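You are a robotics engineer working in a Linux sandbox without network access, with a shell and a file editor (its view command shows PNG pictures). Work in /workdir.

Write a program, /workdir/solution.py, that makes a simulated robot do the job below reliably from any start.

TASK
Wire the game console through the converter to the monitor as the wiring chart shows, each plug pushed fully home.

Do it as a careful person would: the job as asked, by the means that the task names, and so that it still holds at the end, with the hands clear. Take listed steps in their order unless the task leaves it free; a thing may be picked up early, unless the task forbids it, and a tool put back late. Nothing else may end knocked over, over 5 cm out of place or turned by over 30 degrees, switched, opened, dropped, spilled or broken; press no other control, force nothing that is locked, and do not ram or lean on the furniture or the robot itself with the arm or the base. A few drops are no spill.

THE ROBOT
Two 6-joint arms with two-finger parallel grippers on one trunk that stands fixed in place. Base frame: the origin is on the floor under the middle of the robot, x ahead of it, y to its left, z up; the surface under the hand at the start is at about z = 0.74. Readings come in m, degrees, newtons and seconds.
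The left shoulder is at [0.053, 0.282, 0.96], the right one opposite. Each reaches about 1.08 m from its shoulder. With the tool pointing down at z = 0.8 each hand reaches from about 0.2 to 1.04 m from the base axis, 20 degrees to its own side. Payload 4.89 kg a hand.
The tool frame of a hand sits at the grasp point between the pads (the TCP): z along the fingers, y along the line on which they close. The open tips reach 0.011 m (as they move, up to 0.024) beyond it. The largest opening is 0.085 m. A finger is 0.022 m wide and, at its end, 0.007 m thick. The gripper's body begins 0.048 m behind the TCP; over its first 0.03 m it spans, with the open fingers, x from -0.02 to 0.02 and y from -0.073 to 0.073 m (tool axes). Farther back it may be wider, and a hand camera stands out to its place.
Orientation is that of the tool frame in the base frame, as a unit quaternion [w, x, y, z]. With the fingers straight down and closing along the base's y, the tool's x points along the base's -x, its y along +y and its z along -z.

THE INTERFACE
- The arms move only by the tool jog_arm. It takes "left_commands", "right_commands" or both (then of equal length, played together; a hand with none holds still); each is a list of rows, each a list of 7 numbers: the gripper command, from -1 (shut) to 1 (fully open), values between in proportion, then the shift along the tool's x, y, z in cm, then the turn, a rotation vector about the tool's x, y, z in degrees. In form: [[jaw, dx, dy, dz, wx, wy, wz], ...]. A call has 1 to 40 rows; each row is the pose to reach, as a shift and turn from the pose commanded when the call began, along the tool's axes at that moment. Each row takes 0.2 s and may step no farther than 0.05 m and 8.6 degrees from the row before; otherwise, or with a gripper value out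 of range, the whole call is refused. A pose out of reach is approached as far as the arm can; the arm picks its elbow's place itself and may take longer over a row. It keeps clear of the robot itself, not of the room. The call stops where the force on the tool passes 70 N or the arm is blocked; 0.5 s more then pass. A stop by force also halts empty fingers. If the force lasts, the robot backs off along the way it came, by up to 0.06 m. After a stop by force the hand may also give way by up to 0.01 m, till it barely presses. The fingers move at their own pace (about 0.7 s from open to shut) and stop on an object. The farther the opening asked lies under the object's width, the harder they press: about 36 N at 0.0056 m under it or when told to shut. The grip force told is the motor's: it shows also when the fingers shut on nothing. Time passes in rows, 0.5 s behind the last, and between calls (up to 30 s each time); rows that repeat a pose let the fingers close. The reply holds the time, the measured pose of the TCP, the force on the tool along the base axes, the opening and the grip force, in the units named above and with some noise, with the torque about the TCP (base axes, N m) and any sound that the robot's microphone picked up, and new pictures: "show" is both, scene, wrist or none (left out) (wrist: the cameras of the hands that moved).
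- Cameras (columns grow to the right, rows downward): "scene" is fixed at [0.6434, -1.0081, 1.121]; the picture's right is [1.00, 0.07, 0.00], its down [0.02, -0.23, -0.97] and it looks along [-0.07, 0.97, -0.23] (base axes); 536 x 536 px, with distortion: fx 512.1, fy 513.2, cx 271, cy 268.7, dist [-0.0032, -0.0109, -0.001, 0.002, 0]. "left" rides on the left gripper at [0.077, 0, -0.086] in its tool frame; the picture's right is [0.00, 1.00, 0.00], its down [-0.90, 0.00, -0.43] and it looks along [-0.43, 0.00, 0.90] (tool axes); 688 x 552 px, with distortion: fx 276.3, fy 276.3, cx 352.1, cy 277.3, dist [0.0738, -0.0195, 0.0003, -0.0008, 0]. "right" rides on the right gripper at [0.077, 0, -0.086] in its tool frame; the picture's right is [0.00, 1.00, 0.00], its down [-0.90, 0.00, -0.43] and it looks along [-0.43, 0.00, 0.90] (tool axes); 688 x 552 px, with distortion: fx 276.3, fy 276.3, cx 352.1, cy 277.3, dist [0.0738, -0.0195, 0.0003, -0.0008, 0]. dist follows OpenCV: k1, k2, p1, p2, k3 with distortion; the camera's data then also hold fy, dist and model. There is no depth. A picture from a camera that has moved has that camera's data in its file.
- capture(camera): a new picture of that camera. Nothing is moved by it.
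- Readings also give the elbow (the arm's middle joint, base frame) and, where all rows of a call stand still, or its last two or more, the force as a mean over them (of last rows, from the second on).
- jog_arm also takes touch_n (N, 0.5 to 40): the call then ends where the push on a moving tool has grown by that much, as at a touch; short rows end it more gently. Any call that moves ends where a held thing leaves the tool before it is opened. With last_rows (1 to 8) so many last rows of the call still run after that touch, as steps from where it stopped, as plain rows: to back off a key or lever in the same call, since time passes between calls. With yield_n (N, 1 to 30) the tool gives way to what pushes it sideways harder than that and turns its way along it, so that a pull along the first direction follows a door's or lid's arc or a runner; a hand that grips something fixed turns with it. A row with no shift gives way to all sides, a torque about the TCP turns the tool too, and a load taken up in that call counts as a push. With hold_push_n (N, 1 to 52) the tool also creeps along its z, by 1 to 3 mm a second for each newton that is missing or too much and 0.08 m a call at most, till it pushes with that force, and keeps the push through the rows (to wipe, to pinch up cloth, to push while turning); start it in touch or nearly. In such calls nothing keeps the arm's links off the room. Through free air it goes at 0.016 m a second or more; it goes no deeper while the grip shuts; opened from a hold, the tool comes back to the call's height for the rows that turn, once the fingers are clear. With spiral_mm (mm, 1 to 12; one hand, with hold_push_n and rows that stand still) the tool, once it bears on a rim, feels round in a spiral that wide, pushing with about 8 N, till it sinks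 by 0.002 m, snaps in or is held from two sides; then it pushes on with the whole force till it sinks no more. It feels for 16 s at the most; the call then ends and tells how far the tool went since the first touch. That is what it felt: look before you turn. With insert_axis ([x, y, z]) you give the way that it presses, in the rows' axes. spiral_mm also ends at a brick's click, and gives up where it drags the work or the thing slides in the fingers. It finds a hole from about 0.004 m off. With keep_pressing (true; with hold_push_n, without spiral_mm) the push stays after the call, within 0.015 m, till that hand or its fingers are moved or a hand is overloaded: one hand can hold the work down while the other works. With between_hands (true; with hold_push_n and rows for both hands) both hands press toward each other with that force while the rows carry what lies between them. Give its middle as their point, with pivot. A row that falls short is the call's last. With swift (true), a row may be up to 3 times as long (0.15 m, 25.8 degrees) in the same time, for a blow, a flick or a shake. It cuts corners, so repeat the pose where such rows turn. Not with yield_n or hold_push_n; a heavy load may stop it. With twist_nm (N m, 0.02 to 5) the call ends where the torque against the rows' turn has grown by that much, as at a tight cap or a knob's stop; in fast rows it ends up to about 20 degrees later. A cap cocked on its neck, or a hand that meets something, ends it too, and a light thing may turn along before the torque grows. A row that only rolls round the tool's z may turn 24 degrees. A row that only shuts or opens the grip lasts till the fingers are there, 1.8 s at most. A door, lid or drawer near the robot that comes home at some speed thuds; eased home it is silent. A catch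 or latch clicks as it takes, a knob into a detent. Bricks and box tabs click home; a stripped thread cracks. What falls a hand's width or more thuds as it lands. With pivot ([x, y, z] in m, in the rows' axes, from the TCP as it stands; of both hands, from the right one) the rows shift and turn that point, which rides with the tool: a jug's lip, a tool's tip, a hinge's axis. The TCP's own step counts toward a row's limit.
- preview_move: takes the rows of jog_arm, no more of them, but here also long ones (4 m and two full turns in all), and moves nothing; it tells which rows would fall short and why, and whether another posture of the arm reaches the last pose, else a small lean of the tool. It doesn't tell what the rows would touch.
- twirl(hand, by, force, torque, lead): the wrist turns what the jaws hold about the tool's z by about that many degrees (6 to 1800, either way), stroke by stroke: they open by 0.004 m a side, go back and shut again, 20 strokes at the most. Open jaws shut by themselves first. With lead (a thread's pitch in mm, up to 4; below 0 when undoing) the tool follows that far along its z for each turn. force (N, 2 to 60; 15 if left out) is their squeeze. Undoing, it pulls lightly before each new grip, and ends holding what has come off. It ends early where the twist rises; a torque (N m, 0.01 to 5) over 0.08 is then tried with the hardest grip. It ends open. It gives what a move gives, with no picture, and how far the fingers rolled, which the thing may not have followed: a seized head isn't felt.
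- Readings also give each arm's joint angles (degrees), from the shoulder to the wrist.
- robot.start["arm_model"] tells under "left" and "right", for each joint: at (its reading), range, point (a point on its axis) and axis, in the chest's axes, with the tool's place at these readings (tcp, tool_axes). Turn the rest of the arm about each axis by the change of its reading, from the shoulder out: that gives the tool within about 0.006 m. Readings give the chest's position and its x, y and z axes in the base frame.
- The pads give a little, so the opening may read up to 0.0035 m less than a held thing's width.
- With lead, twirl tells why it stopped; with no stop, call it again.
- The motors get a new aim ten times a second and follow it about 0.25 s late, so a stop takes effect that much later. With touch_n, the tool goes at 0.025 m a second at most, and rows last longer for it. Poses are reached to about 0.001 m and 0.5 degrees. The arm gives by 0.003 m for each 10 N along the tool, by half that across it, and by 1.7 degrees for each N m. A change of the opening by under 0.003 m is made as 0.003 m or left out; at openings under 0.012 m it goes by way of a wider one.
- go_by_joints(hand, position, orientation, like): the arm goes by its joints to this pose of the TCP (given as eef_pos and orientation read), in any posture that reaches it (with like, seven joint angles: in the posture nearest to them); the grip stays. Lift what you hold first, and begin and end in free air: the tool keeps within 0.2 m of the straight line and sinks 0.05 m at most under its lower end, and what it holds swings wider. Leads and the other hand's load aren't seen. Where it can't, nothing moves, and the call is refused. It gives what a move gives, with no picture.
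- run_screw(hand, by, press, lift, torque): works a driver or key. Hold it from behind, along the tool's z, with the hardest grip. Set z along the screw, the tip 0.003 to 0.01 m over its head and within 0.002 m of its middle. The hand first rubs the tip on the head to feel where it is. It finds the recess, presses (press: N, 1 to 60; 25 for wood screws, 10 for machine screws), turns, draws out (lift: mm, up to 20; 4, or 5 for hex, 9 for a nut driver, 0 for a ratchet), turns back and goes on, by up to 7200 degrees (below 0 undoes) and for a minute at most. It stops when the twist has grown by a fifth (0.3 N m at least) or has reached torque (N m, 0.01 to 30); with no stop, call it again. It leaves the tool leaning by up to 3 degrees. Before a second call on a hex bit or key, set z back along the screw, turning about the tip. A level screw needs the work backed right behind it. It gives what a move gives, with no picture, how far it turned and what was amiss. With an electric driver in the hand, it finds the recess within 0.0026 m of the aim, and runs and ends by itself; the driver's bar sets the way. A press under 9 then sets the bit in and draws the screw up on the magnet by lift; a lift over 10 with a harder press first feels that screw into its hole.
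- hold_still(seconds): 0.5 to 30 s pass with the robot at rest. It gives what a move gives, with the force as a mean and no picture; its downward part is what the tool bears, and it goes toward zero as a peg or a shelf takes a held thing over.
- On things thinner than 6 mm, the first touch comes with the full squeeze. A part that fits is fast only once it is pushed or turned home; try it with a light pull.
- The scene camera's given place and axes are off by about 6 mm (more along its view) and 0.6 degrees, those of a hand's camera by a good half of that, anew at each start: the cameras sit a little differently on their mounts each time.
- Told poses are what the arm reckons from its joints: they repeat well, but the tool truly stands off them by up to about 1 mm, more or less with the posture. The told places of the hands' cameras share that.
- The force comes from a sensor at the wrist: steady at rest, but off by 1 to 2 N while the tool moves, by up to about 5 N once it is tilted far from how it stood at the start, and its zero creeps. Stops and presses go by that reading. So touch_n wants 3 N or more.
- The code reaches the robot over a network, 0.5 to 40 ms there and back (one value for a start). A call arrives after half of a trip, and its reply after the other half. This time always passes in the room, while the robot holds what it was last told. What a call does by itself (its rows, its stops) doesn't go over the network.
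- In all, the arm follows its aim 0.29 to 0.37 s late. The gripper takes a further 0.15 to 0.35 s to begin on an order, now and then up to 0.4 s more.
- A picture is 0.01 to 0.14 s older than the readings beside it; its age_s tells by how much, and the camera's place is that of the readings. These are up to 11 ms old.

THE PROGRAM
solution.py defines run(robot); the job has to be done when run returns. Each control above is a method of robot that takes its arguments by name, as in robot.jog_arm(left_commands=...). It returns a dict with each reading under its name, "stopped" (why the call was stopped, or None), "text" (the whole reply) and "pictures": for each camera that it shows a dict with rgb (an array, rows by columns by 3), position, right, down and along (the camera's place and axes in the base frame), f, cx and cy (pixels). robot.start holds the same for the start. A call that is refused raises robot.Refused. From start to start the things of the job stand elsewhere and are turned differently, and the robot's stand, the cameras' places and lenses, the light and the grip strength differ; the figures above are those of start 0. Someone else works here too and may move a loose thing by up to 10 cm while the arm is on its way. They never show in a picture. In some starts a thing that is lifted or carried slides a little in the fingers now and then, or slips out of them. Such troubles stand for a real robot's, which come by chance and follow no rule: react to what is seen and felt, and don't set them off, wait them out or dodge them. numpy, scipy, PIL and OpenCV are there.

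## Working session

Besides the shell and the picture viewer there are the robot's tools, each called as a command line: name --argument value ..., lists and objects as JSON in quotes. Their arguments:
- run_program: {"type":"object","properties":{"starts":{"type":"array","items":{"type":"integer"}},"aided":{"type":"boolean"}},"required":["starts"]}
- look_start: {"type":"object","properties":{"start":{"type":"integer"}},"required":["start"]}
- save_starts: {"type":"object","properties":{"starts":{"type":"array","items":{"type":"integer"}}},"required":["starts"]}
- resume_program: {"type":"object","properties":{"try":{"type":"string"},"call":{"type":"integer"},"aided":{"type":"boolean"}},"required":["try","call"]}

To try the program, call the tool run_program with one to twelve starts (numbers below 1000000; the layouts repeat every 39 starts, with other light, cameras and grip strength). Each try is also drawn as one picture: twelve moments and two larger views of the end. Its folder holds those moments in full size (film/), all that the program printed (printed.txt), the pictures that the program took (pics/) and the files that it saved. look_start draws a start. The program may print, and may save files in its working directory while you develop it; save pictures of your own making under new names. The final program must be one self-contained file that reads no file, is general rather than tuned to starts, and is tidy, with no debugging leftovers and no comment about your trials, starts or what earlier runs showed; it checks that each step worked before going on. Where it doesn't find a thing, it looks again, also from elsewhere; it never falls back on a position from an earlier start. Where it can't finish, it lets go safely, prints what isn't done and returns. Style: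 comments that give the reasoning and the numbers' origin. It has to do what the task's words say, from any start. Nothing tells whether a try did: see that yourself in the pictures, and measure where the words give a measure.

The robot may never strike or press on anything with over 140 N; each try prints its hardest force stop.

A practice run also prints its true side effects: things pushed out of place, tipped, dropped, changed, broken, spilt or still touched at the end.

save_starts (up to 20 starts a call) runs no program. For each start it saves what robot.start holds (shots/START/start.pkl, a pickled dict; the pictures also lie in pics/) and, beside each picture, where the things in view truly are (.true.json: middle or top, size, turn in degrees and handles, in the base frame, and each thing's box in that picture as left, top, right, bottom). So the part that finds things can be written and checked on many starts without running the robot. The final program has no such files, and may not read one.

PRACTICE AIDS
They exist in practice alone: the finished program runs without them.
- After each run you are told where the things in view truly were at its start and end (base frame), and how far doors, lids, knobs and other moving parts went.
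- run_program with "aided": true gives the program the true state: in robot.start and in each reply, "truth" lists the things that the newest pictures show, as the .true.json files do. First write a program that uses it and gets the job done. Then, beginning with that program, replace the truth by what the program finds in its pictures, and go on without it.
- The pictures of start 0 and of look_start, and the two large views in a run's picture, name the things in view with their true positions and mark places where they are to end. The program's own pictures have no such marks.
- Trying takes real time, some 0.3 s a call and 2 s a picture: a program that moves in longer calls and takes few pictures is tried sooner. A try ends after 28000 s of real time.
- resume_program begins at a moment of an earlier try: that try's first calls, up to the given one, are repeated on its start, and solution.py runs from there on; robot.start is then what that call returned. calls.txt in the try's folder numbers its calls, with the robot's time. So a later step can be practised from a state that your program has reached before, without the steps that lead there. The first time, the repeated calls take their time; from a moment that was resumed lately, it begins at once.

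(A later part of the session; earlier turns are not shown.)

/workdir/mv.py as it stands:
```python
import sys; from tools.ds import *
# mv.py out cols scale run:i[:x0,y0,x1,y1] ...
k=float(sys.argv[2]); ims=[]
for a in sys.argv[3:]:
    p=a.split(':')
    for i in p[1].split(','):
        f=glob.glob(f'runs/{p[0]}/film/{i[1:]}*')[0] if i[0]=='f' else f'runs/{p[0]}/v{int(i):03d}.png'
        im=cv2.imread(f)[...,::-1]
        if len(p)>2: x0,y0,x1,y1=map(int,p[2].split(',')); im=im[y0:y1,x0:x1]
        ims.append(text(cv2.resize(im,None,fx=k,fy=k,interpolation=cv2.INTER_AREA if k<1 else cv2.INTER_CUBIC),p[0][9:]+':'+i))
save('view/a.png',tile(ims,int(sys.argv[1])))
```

```bash
cd /workdir; cat src/p4_arm.py; cat src/dev.py; cat src/xh.py src/x9.py
```

```text
# ------------------------------------------------------------------- the arms

FLIP = np.diag([-1.0, 1.0, -1.0])
GIVE = 0.3   # mm that the arm gives way for each newton; up to twice that at full stretch


class Setback(Exception):
    """A step did not work and has to be tried afresh."""


@dataclass(frozen=True, eq=False)
class Pose:
    """A pose of the tool. At lean 0 the fingers point down, the camera is behind
    them and a held plug points along the heading; a lean swings the fingertips
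    ahead. Headings are not wrapped, since the wrist has an end stop."""
    place: np.ndarray
    heading: float
    lean: float = 0.0
    roll: float = 0.0

    @property
    def axes(self):
        return turn('ZYX', [self.heading, -self.lean, self.roll]) @ FLIP

    def moved(self, forward=0.0, left=0.0, up=0.0):
        shift = forward * ahead(self.heading) + left * ahead(self.heading + 90) + up * UP
        return replace(self, place=self.place + shift)

    def at_least(self, height):
        """The same pose, raised if the TCP is less than this high above the bench."""
        return replace(self, place=at_height(self.place, max(self.place[2], TABLE + height)))

    def towards(self, other, share):
        return Pose(*((1 - share) * a + share * b for a, b in zip(vars(self).values(), vars(other).values())))

    def angle_to(self, other):
        return np.linalg.norm([self.heading - other.heading, self.lean - other.lean, self.roll - other.roll])


class Arm:
    """One arm: its readings, its reach and its moves."""

    def __init__(self, robot, side):
        self.robot, self.side = robot, side
        model = robot.start['arm_model'][side]
        chest, chest_axes = 1000 * np.array(robot.start['chest position']), np.array(robot.start['chest axes'])
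        self.rest = np.array(model['at'])
        self.limits = np.array(model['range'])
        self.pivots = chest + 1000 * np.array(model['point']) @ chest_axes
        self.shafts = np.array(model['axis']) @ chest_axes
        self.base = self.pivots[0]
        self.pose, self.snaps, self.pops = Pose(self.base, 0.0), 0, 0
        self.read(robot.start)
        self.first_pose = self.aim = self.pose
        self.arrivals = 1   # how many readings the estimate of the aim rests on
        self.jaw = 1.0
        # Parked, the hand is drawn back to its own shoulder and swung 45 degrees outward.
        heading = bearing(self.pose.place - self.base) + 45 * np.sign(self.base[1])
        self.parked = Pose(at_height(self.base + 290 * ahead(heading), TABLE + 400), heading)
        self.parked_points = np.vstack([self.skeleton(self.parked), self.parked.place])
        self.mount, self.open_pictures = None, [robot.start['pictures'][side]]

    def read(self, reply):
        self.reply = reply
        axes = Rotation.from_quat(np.roll(reply[self.side + '_orientation'], -1)).as_matrix()
        heading, pitch, roll = Rotation.from_matrix(axes @ FLIP).as_euler('ZYX', degrees=True)
        self.pose = Pose(1000 * np.array(reply[self.side + '_eef_pos']),
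                         self.pose.heading + wrap(heading - self.pose.heading), -pitch, roll)
        self.force = np.array(reply[self.side + '_force'])
        self.opening = 1000 * reply[self.side + '_grip_width']
        self.snaps += str(reply.get('heard')).count('snap')   # a plug going home
        self.pops += str(reply.get('heard')).count('pop')     # a plug coming out

    @property
    def load(self):
        """How hard the hand pushes along its heading."""
        return -self.force @ ahead(self.pose.heading)

    def swing(self, pose):
        """By how much the arm turns on its base from the start to a pose."""
        return wrap(bearing(pose.place - self.base) - bearing(self.first_pose.place - self.base))

    def unwrapped(self, pose):
        """The same pose with the heading that is nearest the middle of the wrist's range."""
        middle = self.first_pose.heading + self.swing(pose) - self.rest[6] * self.shafts[6, 2]
        return replace(pose, heading=middle + wrap(pose.heading - middle))

    def reach(self, pose):
        return np.linalg.norm((pose.place - self.base)[:2])

    def eased(self, pose, shift):
        """A pose shifted towards the middle of the arm's range, 550 from its base."""
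        outward = ahead(bearing(pose.place - self.base))
        return replace(pose, place=pose.place + np.sign(550 - self.reach(pose)) * shift * outward)

    def within_reach(self, pose):
        """A pose eased by as little as the arm needs."""
        return next((p for p in (self.eased(pose, shift) for shift in (0, 40, 80)) if self.skeleton(p) is not None), pose)

    def near(self, pose):
        """The same pose with the heading that takes the least turn from here."""
        return replace(pose, heading=self.aim.heading + wrap(pose.heading - self.aim.heading))

    def skeleton(self, pose):
        """Points along the middle of the arm's links with the tool at a pose,
        or None if the arm does not get there with some play left in each joint."""
        swing, angles = self.swing(pose), self.rest.copy()
        angles[0] += swing * self.shafts[0, 2]
        angles[6] += (pose.heading - self.first_pose.heading - swing) * self.shafts[6, 2]
        wanted = pose.axes @ self.first_pose.axes.T
        for _ in range(15):   # Newton's method; a radian of the tool's turn counts as 200 mm
            steps = Rotation.from_rotvec(self.shafts * (angles - self.rest)[:, None], degrees=True).as_matrix()
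            axes, shift, joints, shafts = np.eye(3), np.zeros(3), [], []
            for pivot, shaft, step in zip(self.pivots, self.shafts, steps):
                joints.append(axes @ pivot + shift)
                shafts.append(axes @ shaft)
                axes = axes @ step
                shift = joints[-1] - axes @ pivot
            tcp = axes @ self.first_pose.place + shift
            miss = np.r_[pose.place - tcp, 200 * Rotation.from_matrix(wanted @ axes.T).as_rotvec()]
            if np.linalg.norm(miss) < 0.5:
                break
            slopes = np.c_[np.cross(shafts, tcp - joints), 200 * np.array(shafts)].T
            change = np.degrees(np.linalg.lstsq(slopes, miss, rcond=None)[0])
            angles += change * min(1.0, 25 / abs(change).max())
        else:
            return None
        play = np.delete(np.minimum(angles - self.limits[:, 0], self.limits[:, 1] - angles), 2)   # the third is rigid
        if (play < 2).any() or not 18 < angles[3] < 157 or angles[1] < -40:   # stretched out, or folded onto itself
            return None
        upper = np.linspace(joints[1], joints[3] + joints[1] - joints[0], 6)   # it stands beside the base
        return np.vstack([upper, np.linspace(joints[3], joints[4], 6), joints[5:]])

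    def move(self, *poses, step=45.0, opening=None, **options):
        """Go through poses in rows of 0.2 s that are step mm and 7.5 degrees long at
        most. Returns False if the move was stopped or fell short."""
        if opening is not None:
            self.set_opening(opening)
        path, start = [], self.aim
        for end in poses:
            count = np.ceil(max(np.linalg.norm(end.place - start.place) / step, start.angle_to(end) / 7.5) - 0.01)
            path += [start.towards(end, share) for share in np.arange(1, count + 1) / count]
            start = end
        while path:
            count = 1   # a call takes 40 rows, and its turns must stay under half a circle
            while count < min(len(path), 39) and self.aim.angle_to(path[count]) < 170:
                count += 1
            if not self.jog(path[:count] + [path[count - 1]], **options):
                return False
            path = path[count:]
        return True

    def jog(self, poses, mends=2, **options):
        """One call. Its rows count from the arm's aim, which is not told. Each
        arrival in free air shows the aim to within a millimetre, so they are averaged."""
        axes, goal = self.aim.axes, poses[-1]
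        rows = [[self.jaw, *((pose.place - self.aim.place) @ axes / 10).tolist(),
                 *Rotation.from_matrix(axes.T @ pose.axes).as_rotvec(degrees=True).tolist()] for pose in poses]
        try:
            self.read(self.robot.jog_arm(**{self.side + '_commands': rows}, **options))
        except self.robot.Refused as refusal:
            raise Setback(f'a move was refused ({refusal})') from refusal
        load = np.linalg.norm(self.force)
        miss = np.linalg.norm(goal.place - self.pose.place) - 2 * GIVE * load
        if not self.reply['stopped'] and 3 < miss < 15 and mends:
            # It may still be settling. If not, the aim was off: half a degree makes 6 mm over a long way.
            self.aim = goal if mends == 2 or load > 4 else self.pose
            return self.jog([goal] * 2, mends - 1)
        arrived = not self.reply['stopped'] and goal.angle_to(self.pose) < 3 and miss < 3
        if not arrived or 'hold_push_n' in options:
            goal, self.arrivals = self.pose, 1
        elif load < 4 and goal is not self.aim:
            self.arrivals = min(self.arrivals + 1, 4)
            goal = goal.towards(self.pose, 1 / self.arrivals)
        self.aim = goal
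        return arrived

    def set_opening(self, opening):
        self.jaw = float(np.clip(2 * opening / FULL_OPENING - 1, -1, 1))

    def grip(self, opening):
        """Only work the fingers; such a row lasts until they are there."""
        self.set_opening(opening)
        self.jog([self.aim], mends=0)

    def look(self):
        """A picture at rest. The first ones with open fingers also calibrate the camera."""
        self.jog([self.aim] * 2, mends=0, show='wrist')
        picture = self.reply['pictures'][self.side]
        fresh = self.opening > FULL_OPENING - 0.5 and len(self.open_pictures) < 4
        if fresh:
            self.open_pictures.append(picture)
        if fresh or self.mount is None:
            self.mount = calibrate_mount(self.open_pictures)
        return View(picture, self.pose.place, self.pose.axes, self.mount, self.opening)


@functools.lru_cache
def hand_points(opening):
    """Points all over the hand in the tool frame: the gripper, the camera's
    housing, the box opposite it and the wrist above them."""
    parts = gripper_parts(opening) + [lattice([40, 100], [-22, 22], [-120, -85]),
                                      lattice([-55, -30], [-20, 20], [-125, -88]),
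                                      lattice([-40, 40], [-40, 40], [-290, -100])]
    points = np.vstack([(part[:, None] + part[None]).reshape(-1, 3) / 2 for part in parts])
    return points[np.unique(np.round(points / 5), axis=0, return_index=True)[1]]


# ---- development hooks (not part of the final program)
import pickle as _pk, sys as _sys, traceback as _tb
_LOG = open('log.txt', 'w'); _V = []; _N = [0]; _T = [0]; _MAX = [520]
_print = print
def log(*a):
    _print(f'[{_N[0]} t{_T[0]:.0f}]', *a, file=_LOG, flush=True)
def print(*a):
    log('PRINT', *a)
    if str(a[0]).startswith('Not done'): _print(*a)
def _r(x, n=1): return np.round(np.asarray(x, float), n).tolist()
def _f(x):
    if isinstance(x, Pose): return f'P{_r(x.place)} h{x.heading:.1f} l{x.lean:.1f}'
    if isinstance(x, Plug): return f'<{x.kind.name} {_r(x.front[:2])} h{x.heading:.0f} s{x.score:.2f}>'
    if isinstance(x, Device): return f'<{x.model.name} {_r(x.origin[:2])} h{x.heading:.1f} s{x.score:.2f} v{x.shown:.2f}>'
    if isinstance(x, Hold): return f'H({x.kind.name} l{x.lean} {_r(x.front)})'
    if isinstance(x, View): return f'view{getattr(x, "n", "")}'
    if isinstance(x, Clutter): return _f(x.plug)
    if isinstance(x, Arm): return x.side
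    if isinstance(x, (Kind, Model)): return x.name
    if isinstance(x, Socket): return x.label
    if isinstance(x, Wiring): return ''
    if isinstance(x, dict): return ' '.join(_f(v) for v in x.values())
    if isinstance(x, list) and x and isinstance(x[0], np.ndarray): return ''
    if isinstance(x, list) and x and isinstance(x[0], Device): return _f((x[0], x[-1]))
    if isinstance(x, (list, tuple, set)): return '(' + ' '.join(_f(v) for v in x) + ')'
    if isinstance(x, np.ndarray): return str(_r(x)) if x.size < 7 else 'arr'
    if isinstance(x, (float, np.floating)): return f'{x:.2f}'
    return str(x)
def _wrap(owner, name, args=True):
    g = globals()
    f = g.get(name) if owner is None else getattr(owner, name, None)
    if f is None: return
    def w(*a, **k):
        r = f(*a, **k); log(name, _f(a) if args else '', '->', _f(r)); return r
    if owner is None: g[name] = w
    else: setattr(owner, name, w)
for _n in 'free_cord next_port approach plan_fetch pick offset feel_round push jab note_plugs lay_down aim_at slide_path see_to check'.split(): _wrap(Wiring, _n, _n in ('see_to',))
_wrap(None, 'search_devices', False)
_refit = Wiring.refit
def _refit2(self, view, model, held=()):
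    b = self.devices[model]; r = _refit(self, view, model, held); log('refit', _f(b), '->', r, _f(self.devices[model])); return r
Wiring.refit = _refit2
_jog = Arm.jog
def _jog2(self, rows, mends=2, **o):
    ok = _jog(self, rows, mends, **o); r = self.reply; _N[0] += 1; _T[0] = r['t']
    if _N[0] > _MAX[0]: raise RuntimeError('too many calls')
    f = self.force @ turn('z', self.pose.heading)
    log('  jog', self.side[0], len(rows), {k: (_r(v, 2) if not isinstance(v, str) else v) for k, v in o.items()} or '', _f(self.pose), 'F', _r(f), 'w', _r(self.opening), (r['stopped'] or '').split('): ', 1)[-1][:70],
        {k: v for k, v in r.items() if not k.startswith(('left', 'right', 'chest', 'stop')) and k not in ('t', 'text', 'stopped', 'pictures', 'truth')} or '', '' if ok or r['stopped'] else 'SHORT')
    return ok
Arm.jog = _jog2
_look = Arm.look
_JOB = [None]
def _look2(self):
    v = _look(self); v.n = len(_V); pic = self.reply['pictures'][self.side]; J = _JOB[0]
    cv2.imwrite(f'v{v.n:03d}.png', pic['rgb'][..., ::-1])
    _V.append(dict(pic={k: x for k, x in pic.items() if k != 'rgb'}, tcp=v.tcp, axes=v.tool_axes, mount=self.mount, w=v.opening, call=_N[0], by=_sys._getframe(1).f_code.co_name,
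                   side=self.side, pose=tuple(vars(self.pose).values()), truth=self.reply.get('truth'),
                   devices=[(d.model.name, d.origin, d.heading) for d in J.devices.values()], seated=[str(p) for p in J.seated]))
    _pk.dump(_V, open('views.pkl', 'wb')); log('VIEW', v.n, _V[-1]['by'])
    return v
Arm.look = _look2
_cl = Clutter.__init__
def _cl2(self, plug, *a):
    _cl(self, plug, *a); log('clutter', _f(plug), f'{self.round_grip(plug):.0f}')
Clutter.__init__ = _cl2
_work = Wiring.work
def _work2(self):
    r = _work(self)
    try:
        row = self.devices[CONVERTER]
        self.look_from(Pose(row.point(0, 270, -170), row.heading, 15)); self.look_from(Pose(row.point(0, 270, -60), row.heading, 62))
    except Exception as e: log('no last look', e)
    return r
Wiring.work = _work2
_init = Wiring.__init__
def _init2(self, robot):
    _init(self, robot); _JOB[0] = self
Wiring.__init__ = _init2
_run = run
def run(robot):
    try: _run(robot)
    except Exception:
        log(_tb.format_exc()); _print(_tb.format_exc()[-600:])
    _print('t', _T[0], 'seated', len(_JOB[0].seated))

# experiment harness for resumed runs
class _R:
    def __init__(s, robot, start): s.r = robot; s.start = start
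    def __getattr__(s, n): return getattr(s.r, n)
def resumed(robot, layout, runname, view):
    J = Wiring(_R(robot, _pk.load(open(f'/workdir/shots/{layout}/start.pkl', 'rb'))))
    d = _pk.load(open(f'/workdir/runs/{runname}/views.pkl', 'rb'))[view]
    for a in J.arms:
        a.read(robot.start); a.aim = a.pose = a.unwrapped(a.pose); a.jaw = 1.0 if a.opening > 84 else 2 * a.opening / 85 - 1
        if a.side == d['side']: J.arm = a; a.mount = d['mount']; a.open_pictures *= 4
    J.devices = {m: Device(m, o, h, 0.9, 0.9) for n, o, h in d['devices'] for m in MODELS if m.name == n}
    J.seated = {p for p in ORDER if str(p) in d['seated']}
    _MAX[0] = 130
    return J
def _run(robot):
    J = resumed(robot, 27, '031_start66', 10); _MAX[0] = 60
    J.tries[PORTS['black'][1]] = 1
    log(_work(J))
```

```bash
cd /workdir; cat src/p0_head.py src/p2_things.py; ./lg 038_start153 119 203
```

```text
"""Wire the game console through the converter to the monitor.

Lengths are in millimetres and angles in degrees, in the robot's base frame
unless a comment says otherwise.
"""
import contextlib
import functools
import itertools
from dataclasses import dataclass, replace

import cv2
import numpy as np
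from PIL import Image, ImageDraw, ImageFont
from scipy import fft, ndimage, optimize, spatial
from scipy.spatial.transform import Rotation

TABLE = 740.0   # height of the bench top
UP = np.array([0.0, 0.0, 1.0])


# ------------------------------------------------------------------ geometry

def ahead(heading):
    """Level unit vector of a heading (0 is the base's x, 90 its y)."""
    return np.array([np.cos(np.radians(heading)), np.sin(np.radians(heading)), 0.0])


def bearing(vector):
    return np.degrees(np.arctan2(vector[1], vector[0]))


def wrap(angle):
    return (angle + 180.0) % 360.0 - 180.0


def at_height(point, z):
    return np.array([point[0], point[1], z], float)


def turn(axes, angles):
    return Rotation.from_euler(axes, angles, degrees=True).as_matrix()


def lattice(*ranges):
    """All combinations of the given values, one to a row."""
    return np.stack(np.meshgrid(*ranges, indexing='ij'), -1).reshape(-1, len(ranges))


def disc(radius):
    size = 2 * int(round(radius)) + 1
    return cv2.getStructuringElement(cv2.MORPH_ELLIPSE, (size, size))


def grown(mask, radius):
    return cv2.dilate(mask.astype(np.uint8), disc(radius)) > 0


def sample(image, pixels, outside=0.0):
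    """Values of a one-channel picture at (column, row) places."""
    return ndimage.map_coordinates(image, [pixels[..., 1], pixels[..., 0]],
                                   order=1, cval=outside)


def tempered(misfits, scale):
    """Misfits flattened beyond a scale, so that outliers do not pull a fit."""
    return np.sign(misfits) * scale * np.sqrt(np.log1p((misfits / scale) ** 2))


# ----------------------------------------------------------------- the things

@dataclass(frozen=True)
class Kind:
    """A kind of plug. Its frame sits in the middle of the body's front face,
    with x towards the metal tip."""
    name: str
    colour: str
    width: float
    height: float
    straight: float    # length of the body with parallel sides
    length: float      # of the whole body, which tapers behind that
    tail: float        # width at the body's rear end
    tip: float         # length of the metal tip
    mouth: tuple       # width and height of the socket that takes it
    round: bool = False

    def section(self, x, width, height):
        if self.round or width < 8:
            corners = np.array([ahead(a)[:2] for a in range(0, 360, 30)])
        else:   # flat bodies have bevelled edges
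            corners = np.vstack([lattice([-1, 1], [-0.7, 0.7]), lattice([-0.88, 0.88], [-1, 1])])
        return np.c_[np.full(len(corners), x), corners * [width / 2, height / 2]]

    def parts(self):
        """The body and the sleeve round the cord, as convex parts."""
        body = [self.section(0, self.width, self.height),
                self.section(-self.straight, self.width, self.height),
                self.section(-self.length, self.tail, 0.75 * self.height)]
        sleeve = [self.section(-self.length, 6.5, 6.5), self.section(-self.length - 12, 4, 4)]
        return [np.vstack(body), np.vstack(sleeve)]


VIDEO = Kind('video', 'blue', 34, 15, 26, 37, 20, 6.5, (17.5, 8.5))
JACK = Kind('sound', 'green', 11.3, 11.3, 24, 30, 8.5, 13.7, (4, 4), round=True)
BARREL = Kind('round power', 'red', 11.3, 11.3, 24, 30, 8.5, 9, (6.3, 6.3), round=True)
USB = Kind('flat power', 'red', 17, 10, 21.5, 30.5, 9.5, 8.5, (12.5, 5))
SCREEN = Kind('screen', 'black', 21, 11, 21.5, 30.5, 12, 8.3, (14.7, 5))
KINDS = (VIDEO, JACK, BARREL, USB, SCREEN)
COLOURS = ('blue', 'green', 'red', 'black')


@dataclass(frozen=True)
class Socket:
    label: str
    offset: float        # to the right of the front's middle
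    label_width: float
    kind: Kind


@dataclass(frozen=True)
class Model:
    """A device: the sockets on its front and the boxes that it fills, each as
    (left, right, front, back, top) from the middle of the front's foot."""
    name: str
    sockets: tuple
    boxes: tuple


SOCKET_HEIGHT, LABEL_HEIGHT, LETTER_SIZE = 34.3, 48.5, 5.6   # above the bench
CONSOLE = Model('console', (Socket('PHONES', -62.3, 34.3, JACK),
                            Socket('SOUND OUT', -8.0, 44.2, JACK),
                            Socket('VIDEO OUT', 56.0, 44.0, VIDEO)),
                ((-100, 100, 0, 250, 69),))
CONVERTER = Model('converter', (Socket('VIDEO IN', -50.2, 35.5, VIDEO),
                                Socket('5 V IN', 5.7, 22.7, BARREL),
                                Socket('SCREEN OUT', 53.7, 44.2, SCREEN)),
                  ((-85, 85, 0, 101, 63), (-35, 50, 45, 82, 80), (-97, 97, -2, 112, 12)))
MONITOR = Model('monitor', (Socket('5 V OUT', -84.0, 32.0, USB),
                            Socket('INPUT A', -28.0, 32.6, SCREEN),
                            Socket('INPUT B', 28.0, 32.6, SCREEN),
                            Socket('SOUND IN', 84.0, 39.0, JACK)),
                ((-114, 114, 0, 150, 62), (-114, 114, 90, 150, 226)))
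MODELS = (CONSOLE, CONVERTER, MONITOR)
# The converter is screwed to the bench, so the bench's top and the wall behind
# it (with a light switch that stands out) are boxes measured from the converter.
BENCH = Model('bench', (), ((-355, 385, -305, 335, 0),))
WALL = Model('wall', (), ((-1500, 1500, 320, 900, 1500),))

# The wiring chart, a row for each lead.
CHART = {'blue': ((CONSOLE, 'VIDEO OUT'), (CONVERTER, 'VIDEO IN')),
         'green': ((CONSOLE, 'SOUND OUT'), (MONITOR, 'SOUND IN')),
         'red': ((CONVERTER, '5 V IN'), (MONITOR, '5 V OUT')),
         'black': ((CONVERTER, 'SCREEN OUT'), (MONITOR, 'INPUT B'))}


@dataclass(eq=False)
class Device:
    """Where a device stands: the middle of its front's foot, and the heading
    in which plugs go in."""
    model: Model
    origin: np.ndarray
    heading: float
    score: float = 0.0   # how well the front matched when last seen
    shown: float = 0.0   # and how much of it was in view

    @property
    def axes(self):
        """To the right, up and into the device, one to a row."""
        return np.array([ahead(self.heading - 90), UP, ahead(self.heading)])

    def point(self, right, height, depth=0.0):
        return self.origin + np.stack(np.broadcast_arrays(right, height, depth), -1) @ self.axes

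    def mouth(self, socket):
        return self.point(socket.offset, SOCKET_HEIGHT)

    def bounds(self):
        return [(np.array([left, 0, front]), np.array([right, top, back]))
                for left, right, front, back, top in self.model.boxes]

    def distance(self, points):
        """How far points lie from the device (0 inside it)."""
        local = (points - self.origin) @ self.axes.T
        return np.min([np.linalg.norm(local - np.clip(local, low, high), axis=-1) for low, high in self.bounds()], 0)

    def hides(self, view, margin=2.0):
        """Mask of the pixels whose rays meet the device."""
        start = (view.place - self.origin) @ self.axes.T
        pace = 1 / (self.axes @ view.all_rays.T + 1e-9)
        mask = False
        for low, high in self.bounds():
            a, b = (low - margin - start)[:, None] * pace, (high + margin - start)[:, None] * pace
            mask = mask | (np.maximum(np.minimum(a, b).max(0), 0) < np.maximum(a, b).min(0))
        return mask.reshape(view.shape)


@dataclass(eq=False)
class Plug:
    """Where a plug is: the middle of its body's front face and its heading."""
    kind: Kind
    front: np.ndarray
    heading: float
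    score: float = 0.0

    def point(self, forward, left=0.0):
        axes = np.array([ahead(self.heading), ahead(self.heading + 90)])
        return self.front + np.stack(np.broadcast_arrays(forward, left), -1) @ axes

    @property
    def middle(self):
        return self.point(-self.kind.length / 2)

    def shifted(self, shift):
        return replace(self, front=self.front + shift)

    def parts(self):
        return [self.front + part @ turn('z', self.heading).T for part in self.kind.parts()]

    def solid(self, cord=0.0):
        """An obstacle, from the bench up, that holds the body and some of the cord."""
        kind, foot = self.kind, at_height(self.front, TABLE)
        box = (-kind.width / 2, kind.width / 2, -kind.length - cord, 0, self.front[2] - TABLE + kind.height / 2)
        return Device(Model('plug', (), (box,)), foot, self.heading)
[119] r 4 P[685,-59,853.4] h44.3 l1.1 F [0,-0,0.0] w 44.0 
[119] next_port -> monitor INPUT B
[120] r 6 P[625,-188,1009.8] h44.5 l10.0 F [0,-0,-0.1] w 85.3 
[121] VIEW 21 look_from
[121] note_plugs -> (<flat power [661,-133.9] h124 s0.92> <screen [742,-194.3] h152 s0.90> <flat power [620,-161.8] h134 s0.89> <screen [760,-155.3] h
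[122] r 17 P[742,-145,832.5] h153.0 l-0.1 F [-0,-0,0.3] w 31.3 
[123] VIEW 22 inspect
[123] note_plugs -> (<screen [743,-192.9] h154 s0.95> <screen [762,-152.9] h154 s0.94>)
[123] clutter <screen [762,-152.9] h154 s0.94> 0
[123] plan_fetch -> (right P[797,-179,769.9] h364.0 l30.0 14.00 [-88,17,0.0])
[124] r 25 P[797,-178,785.8] h4.1 l29.9 F [0,-1,1.1] w 23.9 
[125] r 5 T7 P[797,-178,770.1] h4.1 l29.9 F [0,-1,1.5] w 23.9 
[126] r 1 P[797,-178,770.1] h4.1 l29.9 F [0,-1,1.5] w 1.9 
[127] r 11 T7 P[708,-161,780.5] h4.1 l29.9 F [0,-1,1.3] w 1.5 
[128] r 4 T6 P[708,-161,770.1] h4.1 l29.9 F [0,-1,2.0] w 1.5 
[129] r 1 P[708,-161,770.1] h4.1 l29.9 F [0,-1,2.1] w 23.9 
[130] r 4 P[705,-162,830.0] h4.1 l29.9 F [0,-1,1.3] w 23.6 
[131] r 24 P[655,-126,832.2] h154.1 l-0.1 F [-0,-0,0.2] w 30.7 
[132] VIEW 23 inspect
[132] note_plugs -> (<screen [670,-157.9] h177 s0.95> <screen [693,-187.1] h148 s0.77> <flat power [636,-148.2] h134 s0.71>)
[132] clutter <screen [670,-157.9] h177 s0.95> 7
[132] approach -> (<screen [670,-157.9] h177 s0.95> H(screen l0 [-15,0,22.0]))
[133] r 8 P[685,-158,783.7] h177.0 l-0.2 F [-0,-0,0.4] w 30.7 
[134] r 6 T7 P[685,-158,773.2] h177.0 l-0.2 F [-0,0,-0.4] w 30.7 TOUCH
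[135] r 3 P[685,-158,833.2] h177.0 l-0.2 F [-0,-0,-0.6] w 30.7 
[135] PRINT monitor INPUT B: the fingers did not get down round the plug
[135] next_port -> monitor INPUT B
[136] r 4 P[650,-156,832.6] h177.0 l-0.0 F [-0,-0,0.6] w 30.7 
[137] VIEW 24 inspect
[137] note_plugs -> (<screen [670,-156.9] h176 s0.94> <screen [693,-187.4] h149 s0.79> <flat power [636,-147.1] h133 s0.69>)
[137] clutter <screen [670,-156.9] h176 s0.94> 58
[137] plan_fetch -> (right P[715,-160,764.0] h176.0 l0.0 6.50 [6,18,0.0])
[138] r 6 P[715,-160,780.1] h175.9 l-0.1 F [-0,-0,0.5] w 16.7 
[139] r 5 T7 P[715,-160,763.9] h175.9 l-0.1 F [-0,-0,0.4] w 16.7 
[140] r 1 P[715,-160,763.9] h175.9 l-0.1 F [-0,0,0.0] w 5.9 
[141] r 4 T7 P[722,-141,773.6] h175.9 l-0.1 F [-0,0,-0.7] w 5.9 
[142] r 4 T6 P[722,-141,764.5] h175.9 l-0.1 F [-0,0,0.7] w 5.9 
[143] r 1 P[722,-141,764.5] h175.9 l-0.1 F [-0,0,0.4] w 16.7 
[144] r 4 P[725,-141,824.2] h175.9 l-0.1 F [-0,-0,-0.3] w 16.7 
[145] r 5 P[657,-137,832.8] h175.9 l-0.1 F [-0,-0,0.1] w 30.7 
[146] VIEW 25 inspect
[146] note_plugs -> (<screen [678,-136.8] h171 s0.97> <screen [693,-187.6] h149 s0.79> <flat power [636,-147.8] h134 s0.71>)
[146] clutter <screen [678,-136.8] h171 s0.97> 0
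[146] approach -> (<screen [678,-136.8] h171 s0.97> H(screen l0 [-15,0,22.0]))
[147] r 5 P[693,-139,783.2] h171.1 l0.1 F [-0,0,-0.4] w 30.7 
[148] r 5 T7 P[693,-139,767.8] h171.1 l0.1 F [-0,-0,0.1] w 30.7 
[149] r 1 P[693,-139,767.9] h171.1 l0.1 F [-0,-0,0.4] w 21.1 
[150] r 10 T25 P[693,-139,767.6] h171.1 l0.1 F [-0,-0,0.6] w 20.8 TOUCH
[150] pick -> H(screen l0 [-14,0,22.1])
[151] r 3 T7 P[693,-139,824.6] h171.1 l0.1 F [-1,0,-0.5] w 20.8 
[152] r 19 T7 P[900,-290,841.6] h49.4 l11.8 F [-0,-0,1.0] w 21.1 
[153] VIEW 26 aim_at
[153] offset -> (0.49 5.42 -0.51)
[154] r 19 T10 P[827,-237,837.8] h171.1 l0.2 F [-1,-0,-0.1] w 20.8 
[155] VIEW 27 lay_down
[155] clutter <screen [812,-234.8] h171 s1.00> 4
[156] r 5 T10 P[824,-256,793.2] h171.1 l-0.1 F [-0,-0,0.2] w 20.8 
[157] r 8 T6 P[824,-257,767.9] h171.1 l-0.1 F [-0,-0,0.6] w 20.8 
[158] r 1 P[824,-257,767.9] h171.1 l-0.1 F [-0,-0,0.3] w 31.3 
[159] r 4 P[827,-257,828.1] h171.1 l-0.1 F [-0,-0,-0.6] w 31.3 
[159] lay_down -> None
[159] PRINT monitor INPUT B: the plug slipped in the fingers
[160] r 19 P[520,7,870.3] h47.2 l10.0 F [-0,-1,0.5] w 84.9 
[161] VIEW 28 look_from
[161] refit <console [558,47.9] h47.0 s0.96 v0.44> -> True <console [558,47.8] h46.9 s0.95 v0.97>
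[161] offset -> (0.93 0.77 -0.56)
[161] offset -> (0.88 -0.31 -0.01)
[162] r 6 P[692,-122,870.0] h44.5 l10.0 F [0,-0,0.8] w 84.9 
[163] VIEW 29 look_from
[163] refit <converter [731,-83.7] h44.5 s0.94 v0.46> -> True <converter [730,-84.1] h45.0 s0.92 v1.00>
[163] offset -> (0.94 0.40 0.32)
[163] offset -> (0.00 -0.00 -0.00)
[163] offset -> (0.25 -12.65 1.62)
[164] r 7 P[873,-280,870.0] h49.5 l10.0 F [0,-0,0.3] w 84.9 
[165] VIEW 30 look_from
[165] refit <monitor [908,-238.5] h49.4 s0.99 v0.62> -> True <monitor [910,-238.5] h50.0 s0.98 v0.88>
[165] offset -> (0.86 0.22 -0.33)
[165] offset -> (0.08 18.31 -2.19)
[165] offset -> (0.00 -5.90 -1.69)
[165] check -> True
[165] next_port -> monitor INPUT B
[166] r 16 P[676,-177,832.8] h149.1 l0.1 F [-0,0,0.2] w 30.7 
[167] VIEW 31 inspect
[167] note_plugs -> (<screen [692,-189.4] h156 s0.89> <flat power [636,-147.6] h132 s0.72>)
[167] clutter <screen [692,-189.4] h156 s0.89> 38
[167] plan_fetch -> (right P[732,-207,764.0] h156.0 l0.0 6.50 [12,15,0.0])
[168] r 6 P[732,-207,779.7] h155.8 l0.1 F [-0,-0,0.2] w 16.4 
[169] r 5 T7 P[732,-207,763.9] h155.8 l0.1 F [-0,-0,0.7] w 16.4 
[170] r 1 P[732,-207,763.9] h156.3 l-0.0 F [-0,-0,0.9] w 5.9 
[171] r 4 T7 P[745,-192,773.6] h156.3 l0.1 F [-0,0,-0.1] w 5.9 
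[172] r 4 T6 P[745,-192,764.3] h156.3 l0.1 F [-0,-0,0.1] w 5.9 
[173] r 1 P[745,-192,764.3] h156.3 l0.1 F [-0,-0,-0.1] w 16.7 
[174] r 4 P[748,-193,824.2] h156.3 l0.1 F [-0,-0,-0.3] w 16.7 
[175] r 5 P[686,-165,832.7] h155.8 l-0.1 F [-0,0,1.0] w 30.7 
[176] VIEW 32 inspect
[176] note_plugs -> (<screen [703,-172.8] h154 s0.98> <flat power [636,-147.7] h133 s0.71>)
[176] clutter <screen [703,-172.8] h154 s0.98> 0
[176] approach -> (<screen [703,-172.8] h154 s0.98> H(screen l0 [-15,0,22.0]))
[177] r 5 P[717,-179,783.4] h153.9 l-0.1 F [-0,-0,0.3] w 30.7 
[178] r 5 T7 P[717,-178,767.6] h153.9 l-0.1 F [-0,-0,0.4] w 30.7 
[179] r 1 P[717,-178,767.6] h153.9 l-0.1 F [0,-0,0.5] w 21.1 
[180] r 10 T25 P[717,-178,767.3] h153.9 l-0.1 F [-0,-0,1.8] w 20.8 TOUCH
[180] pick -> H(screen l0 [-14,0,21.8])
[181] r 3 T7 P[717,-179,824.7] h154.0 l-0.1 F [-0,-0,-0.6] w 20.8 
[182] r 16 T7 P[903,-291,840.4] h50.1 l12.1 F [-0,-0,0.5] w 21.1 
[183] VIEW 33 aim_at
[183] offset -> (0.49 5.04 -0.48)
[184] r 16 T10 P[838,-252,836.8] h153.8 l-0.1 F [-0,-0,0.5] w 20.8 
[185] VIEW 34 lay_down
[185] clutter <screen [825,-245.9] h154 s1.00> 1292
[186] r 8 T10 P[809,-399,791.4] h153.8 l-0.1 F [-0,-0,0.5] w 20.8 
[187] r 8 T6 P[809,-399,767.4] h153.8 l-0.2 F [-0,-0,0.6] w 20.8 TOUCH
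[188] r 1 P[809,-399,767.4] h153.8 l-0.2 F [-0,-0,0.2] w 31.3 
[189] r 4 P[811,-400,826.8] h153.8 l-0.2 F [-0,0,-0.3] w 31.3 
[189] lay_down -> None
[189] PRINT monitor INPUT B: the plug slipped in the fingers
[190] r 17 P[521,7,871.2] h46.8 l9.9 F [0,-1,1.1] w 85.3 
[191] VIEW 35 look_from
[191] refit <console [558,47.8] h46.9 s0.95 v0.97> -> True <console [558,47.5] h46.9 s0.96 v0.99>
[191] offset -> (0.93 0.83 -0.53)
[191] offset -> (0.88 -0.30 -0.01)
[192] r 6 P[692,-123,870.8] h45.2 l10.2 F [-0,-0,1.1] w 85.3 
[193] VIEW 36 look_from
[193] refit <converter [730,-84.1] h45.0 s0.92 v1.00> -> True <converter [731,-83.8] h45.0 s0.93 v1.00>
[193] offset -> (0.94 0.32 0.21)
[193] offset -> (0.00 -0.00 -0.00)
[193] offset -> (0.25 -12.88 3.62)
[194] r 7 P[875,-280,870.6] h49.8 l10.1 F [-0,-0,0.8] w 85.3 
[195] VIEW 37 look_from
[195] refit <monitor [910,-238.5] h50.0 s0.98 v0.88> -> True <monitor [910,-238.6] h50.1 s0.98 v0.94>
[195] offset -> (0.87 0.11 -0.23)
[195] offset -> (0.07 6.83 1.93)
[195] offset -> (0.00 -5.55 -1.48)
[195] check -> True
[195] next_port -> converter SCREEN OUT
[196] r 16 P[778,-384,833.2] h153.7 l-0.0 F [0,-0,0.5] w 31.3 
[197] VIEW 38 inspect
[197] note_plugs -> (<screen [784,-396.1] h164 s0.88> <screen [796,-256.1] h135 s0.84> <screen [782,-558.8] h61 s0.55>)
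[197] clutter <screen [784,-396.1] h164 s0.88> 0
[197] approach -> (<screen [784,-396.1] h164 s0.88> H(screen l0 [-15,0,22.0]))
[198] r 6 P[798,-400,784.1] h164.0 l-0.0 F [-0,-0,0.1] w 31.3 
[199] r 6 T7 P[797,-400,767.9] h164.0 l0.0 F [-0,0,0.6] w 31.3 
[200] r 1 P[797,-400,768.0] h164.0 l0.0 F [-0,0,1.0] w 20.5 
[201] r 10 T25 P[798,-401,764.1] h164.0 l-0.0 F [-0,-0,3.0] w 10.9 TOUCH
[202] r 1 P[798,-401,763.3] h164.0 l-0.0 F [-0,-0,1.1] w 30.7 
[203] r 4 P[802,-401,823.0] h164.0 l-0.0 F [-0,-0,-0.3] w 30.7 
[203] PRINT converter SCREEN OUT: the fingers did not close on the plug
[203] next_port -> monitor INPUT B
[203] PRINT monitor INPUT B: there is no clear way for the arm
[203] PRINT Setback: there is no clear way for the arm
[203] next_port -> converter SCREEN OUT
[203] PRINT converter SCREEN OUT: there is no clear way for the arm
[203] PRINT Setback: there is no clear way for the arm
[203] next_port -> monitor INPUT B
[203] PRINT monitor INPUT B: there is no clear way for the arm
[203] PRINT Setback: there is no clear way for the arm
[203] next_port -> converter SCREEN OUT
[203] PRINT converter SCREEN OUT: there is no clear way for the arm
[203] PRINT Setback: there is no clear way for the arm
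[203] next_port -> converter SCREEN OUT
[203] PRINT converter SCREEN OUT: there is no clear way for the arm
[203] PRINT Setback: there is no clear way for the arm
[203] next_port -> converter SCREEN OUT
[203] PRINT converter SCREEN OUT: there is no clear way for the arm
[203] PRINT Setback: there is no clear way for the arm
[203] next_port -> converter 5 V IN
[203] PRINT converter 5 V IN: there is no clear way for the arm
[203] next_port -> monitor 5 V OUT
[203] PRINT monitor 5 V OUT: there is no clear way for the arm
[203] next_port -> converter 5 V IN
[203] PRINT converter 5 V IN: there is no clear way for the arm
[203] PRINT Setback: there is no clear way for the arm
[203] next_port -> monitor 5 V OUT
[203] PRINT monitor 5 V OUT: there is no clear way for the arm
[203] PRINT Setback: there is no clear way for the arm
[203] next_port -> converter 5 V IN
[203] PRINT converter 5 V IN: there is no clear way for the arm
[203] PRINT Setback: there is no clear way for the arm
[203] next_port -> monitor 5 V OUT
[203] PRINT monitor 5 V OUT: there is no clear way for the arm
[203] PRINT Setback: there is no clear way for the arm
[203] no last look there is no clear way for the arm
[203] PRINT Not done: no plug in monitor INPUT B,monitor 5 V OUT,converter 5 V IN,converter SCREEN OUT
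```

```bash
cd /workdir; python mv.py 2 1 038_start153:26,33,34,38; ./lg 038_start153 1 118 | grep -E "offset|PRINT|VIEW .* aim_at|pick"
```

```text
[11] pick -> H(sound l10 [-14,-0,24.0])
[14] VIEW 3 aim_at
[14] offset -> (0.44 -8.31 -0.73)
[20] PRINT monitor SOUND IN: the plug slipped in the fingers
[26] pick -> H(sound l10 [-15,0,25.0])
[29] VIEW 6 aim_at
[29] offset -> (0.43 -9.83 -0.18)
[35] PRINT monitor SOUND IN: the plug slipped in the fingers
[37] offset -> (0.00 -1.12 1.00)
[37] offset -> (0.00 -0.00 0.00)
[39] offset -> (0.00 -0.68 -0.64)
[39] offset -> (0.00 -0.00 -0.00)
[39] offset -> (0.28 -12.88 2.58)
[41] offset -> (-0.00 -4.93 1.99)
[41] offset -> (0.12 17.84 -5.71)
[41] offset -> (-0.00 -5.99 -1.60)
[47] pick -> H(sound l10 [-15,0,23.4])
[50] VIEW 12 aim_at
[50] offset -> (0.44 -2.49 -0.35)
[71] pick -> H(sound l0 [-14,-0,20.7])
[74] VIEW 15 aim_at
[74] offset -> (0.47 0.26 -0.58)
[95] pick -> H(video l10 [-14,-0,22.9])
[98] VIEW 18 aim_at
[98] offset -> (0.68 -0.01 -0.22)
[110] pick -> H(video l0 [-15,-0,18.8])
[113] VIEW 20 aim_at
[113] offset -> (0.67 0.50 -0.26)
```

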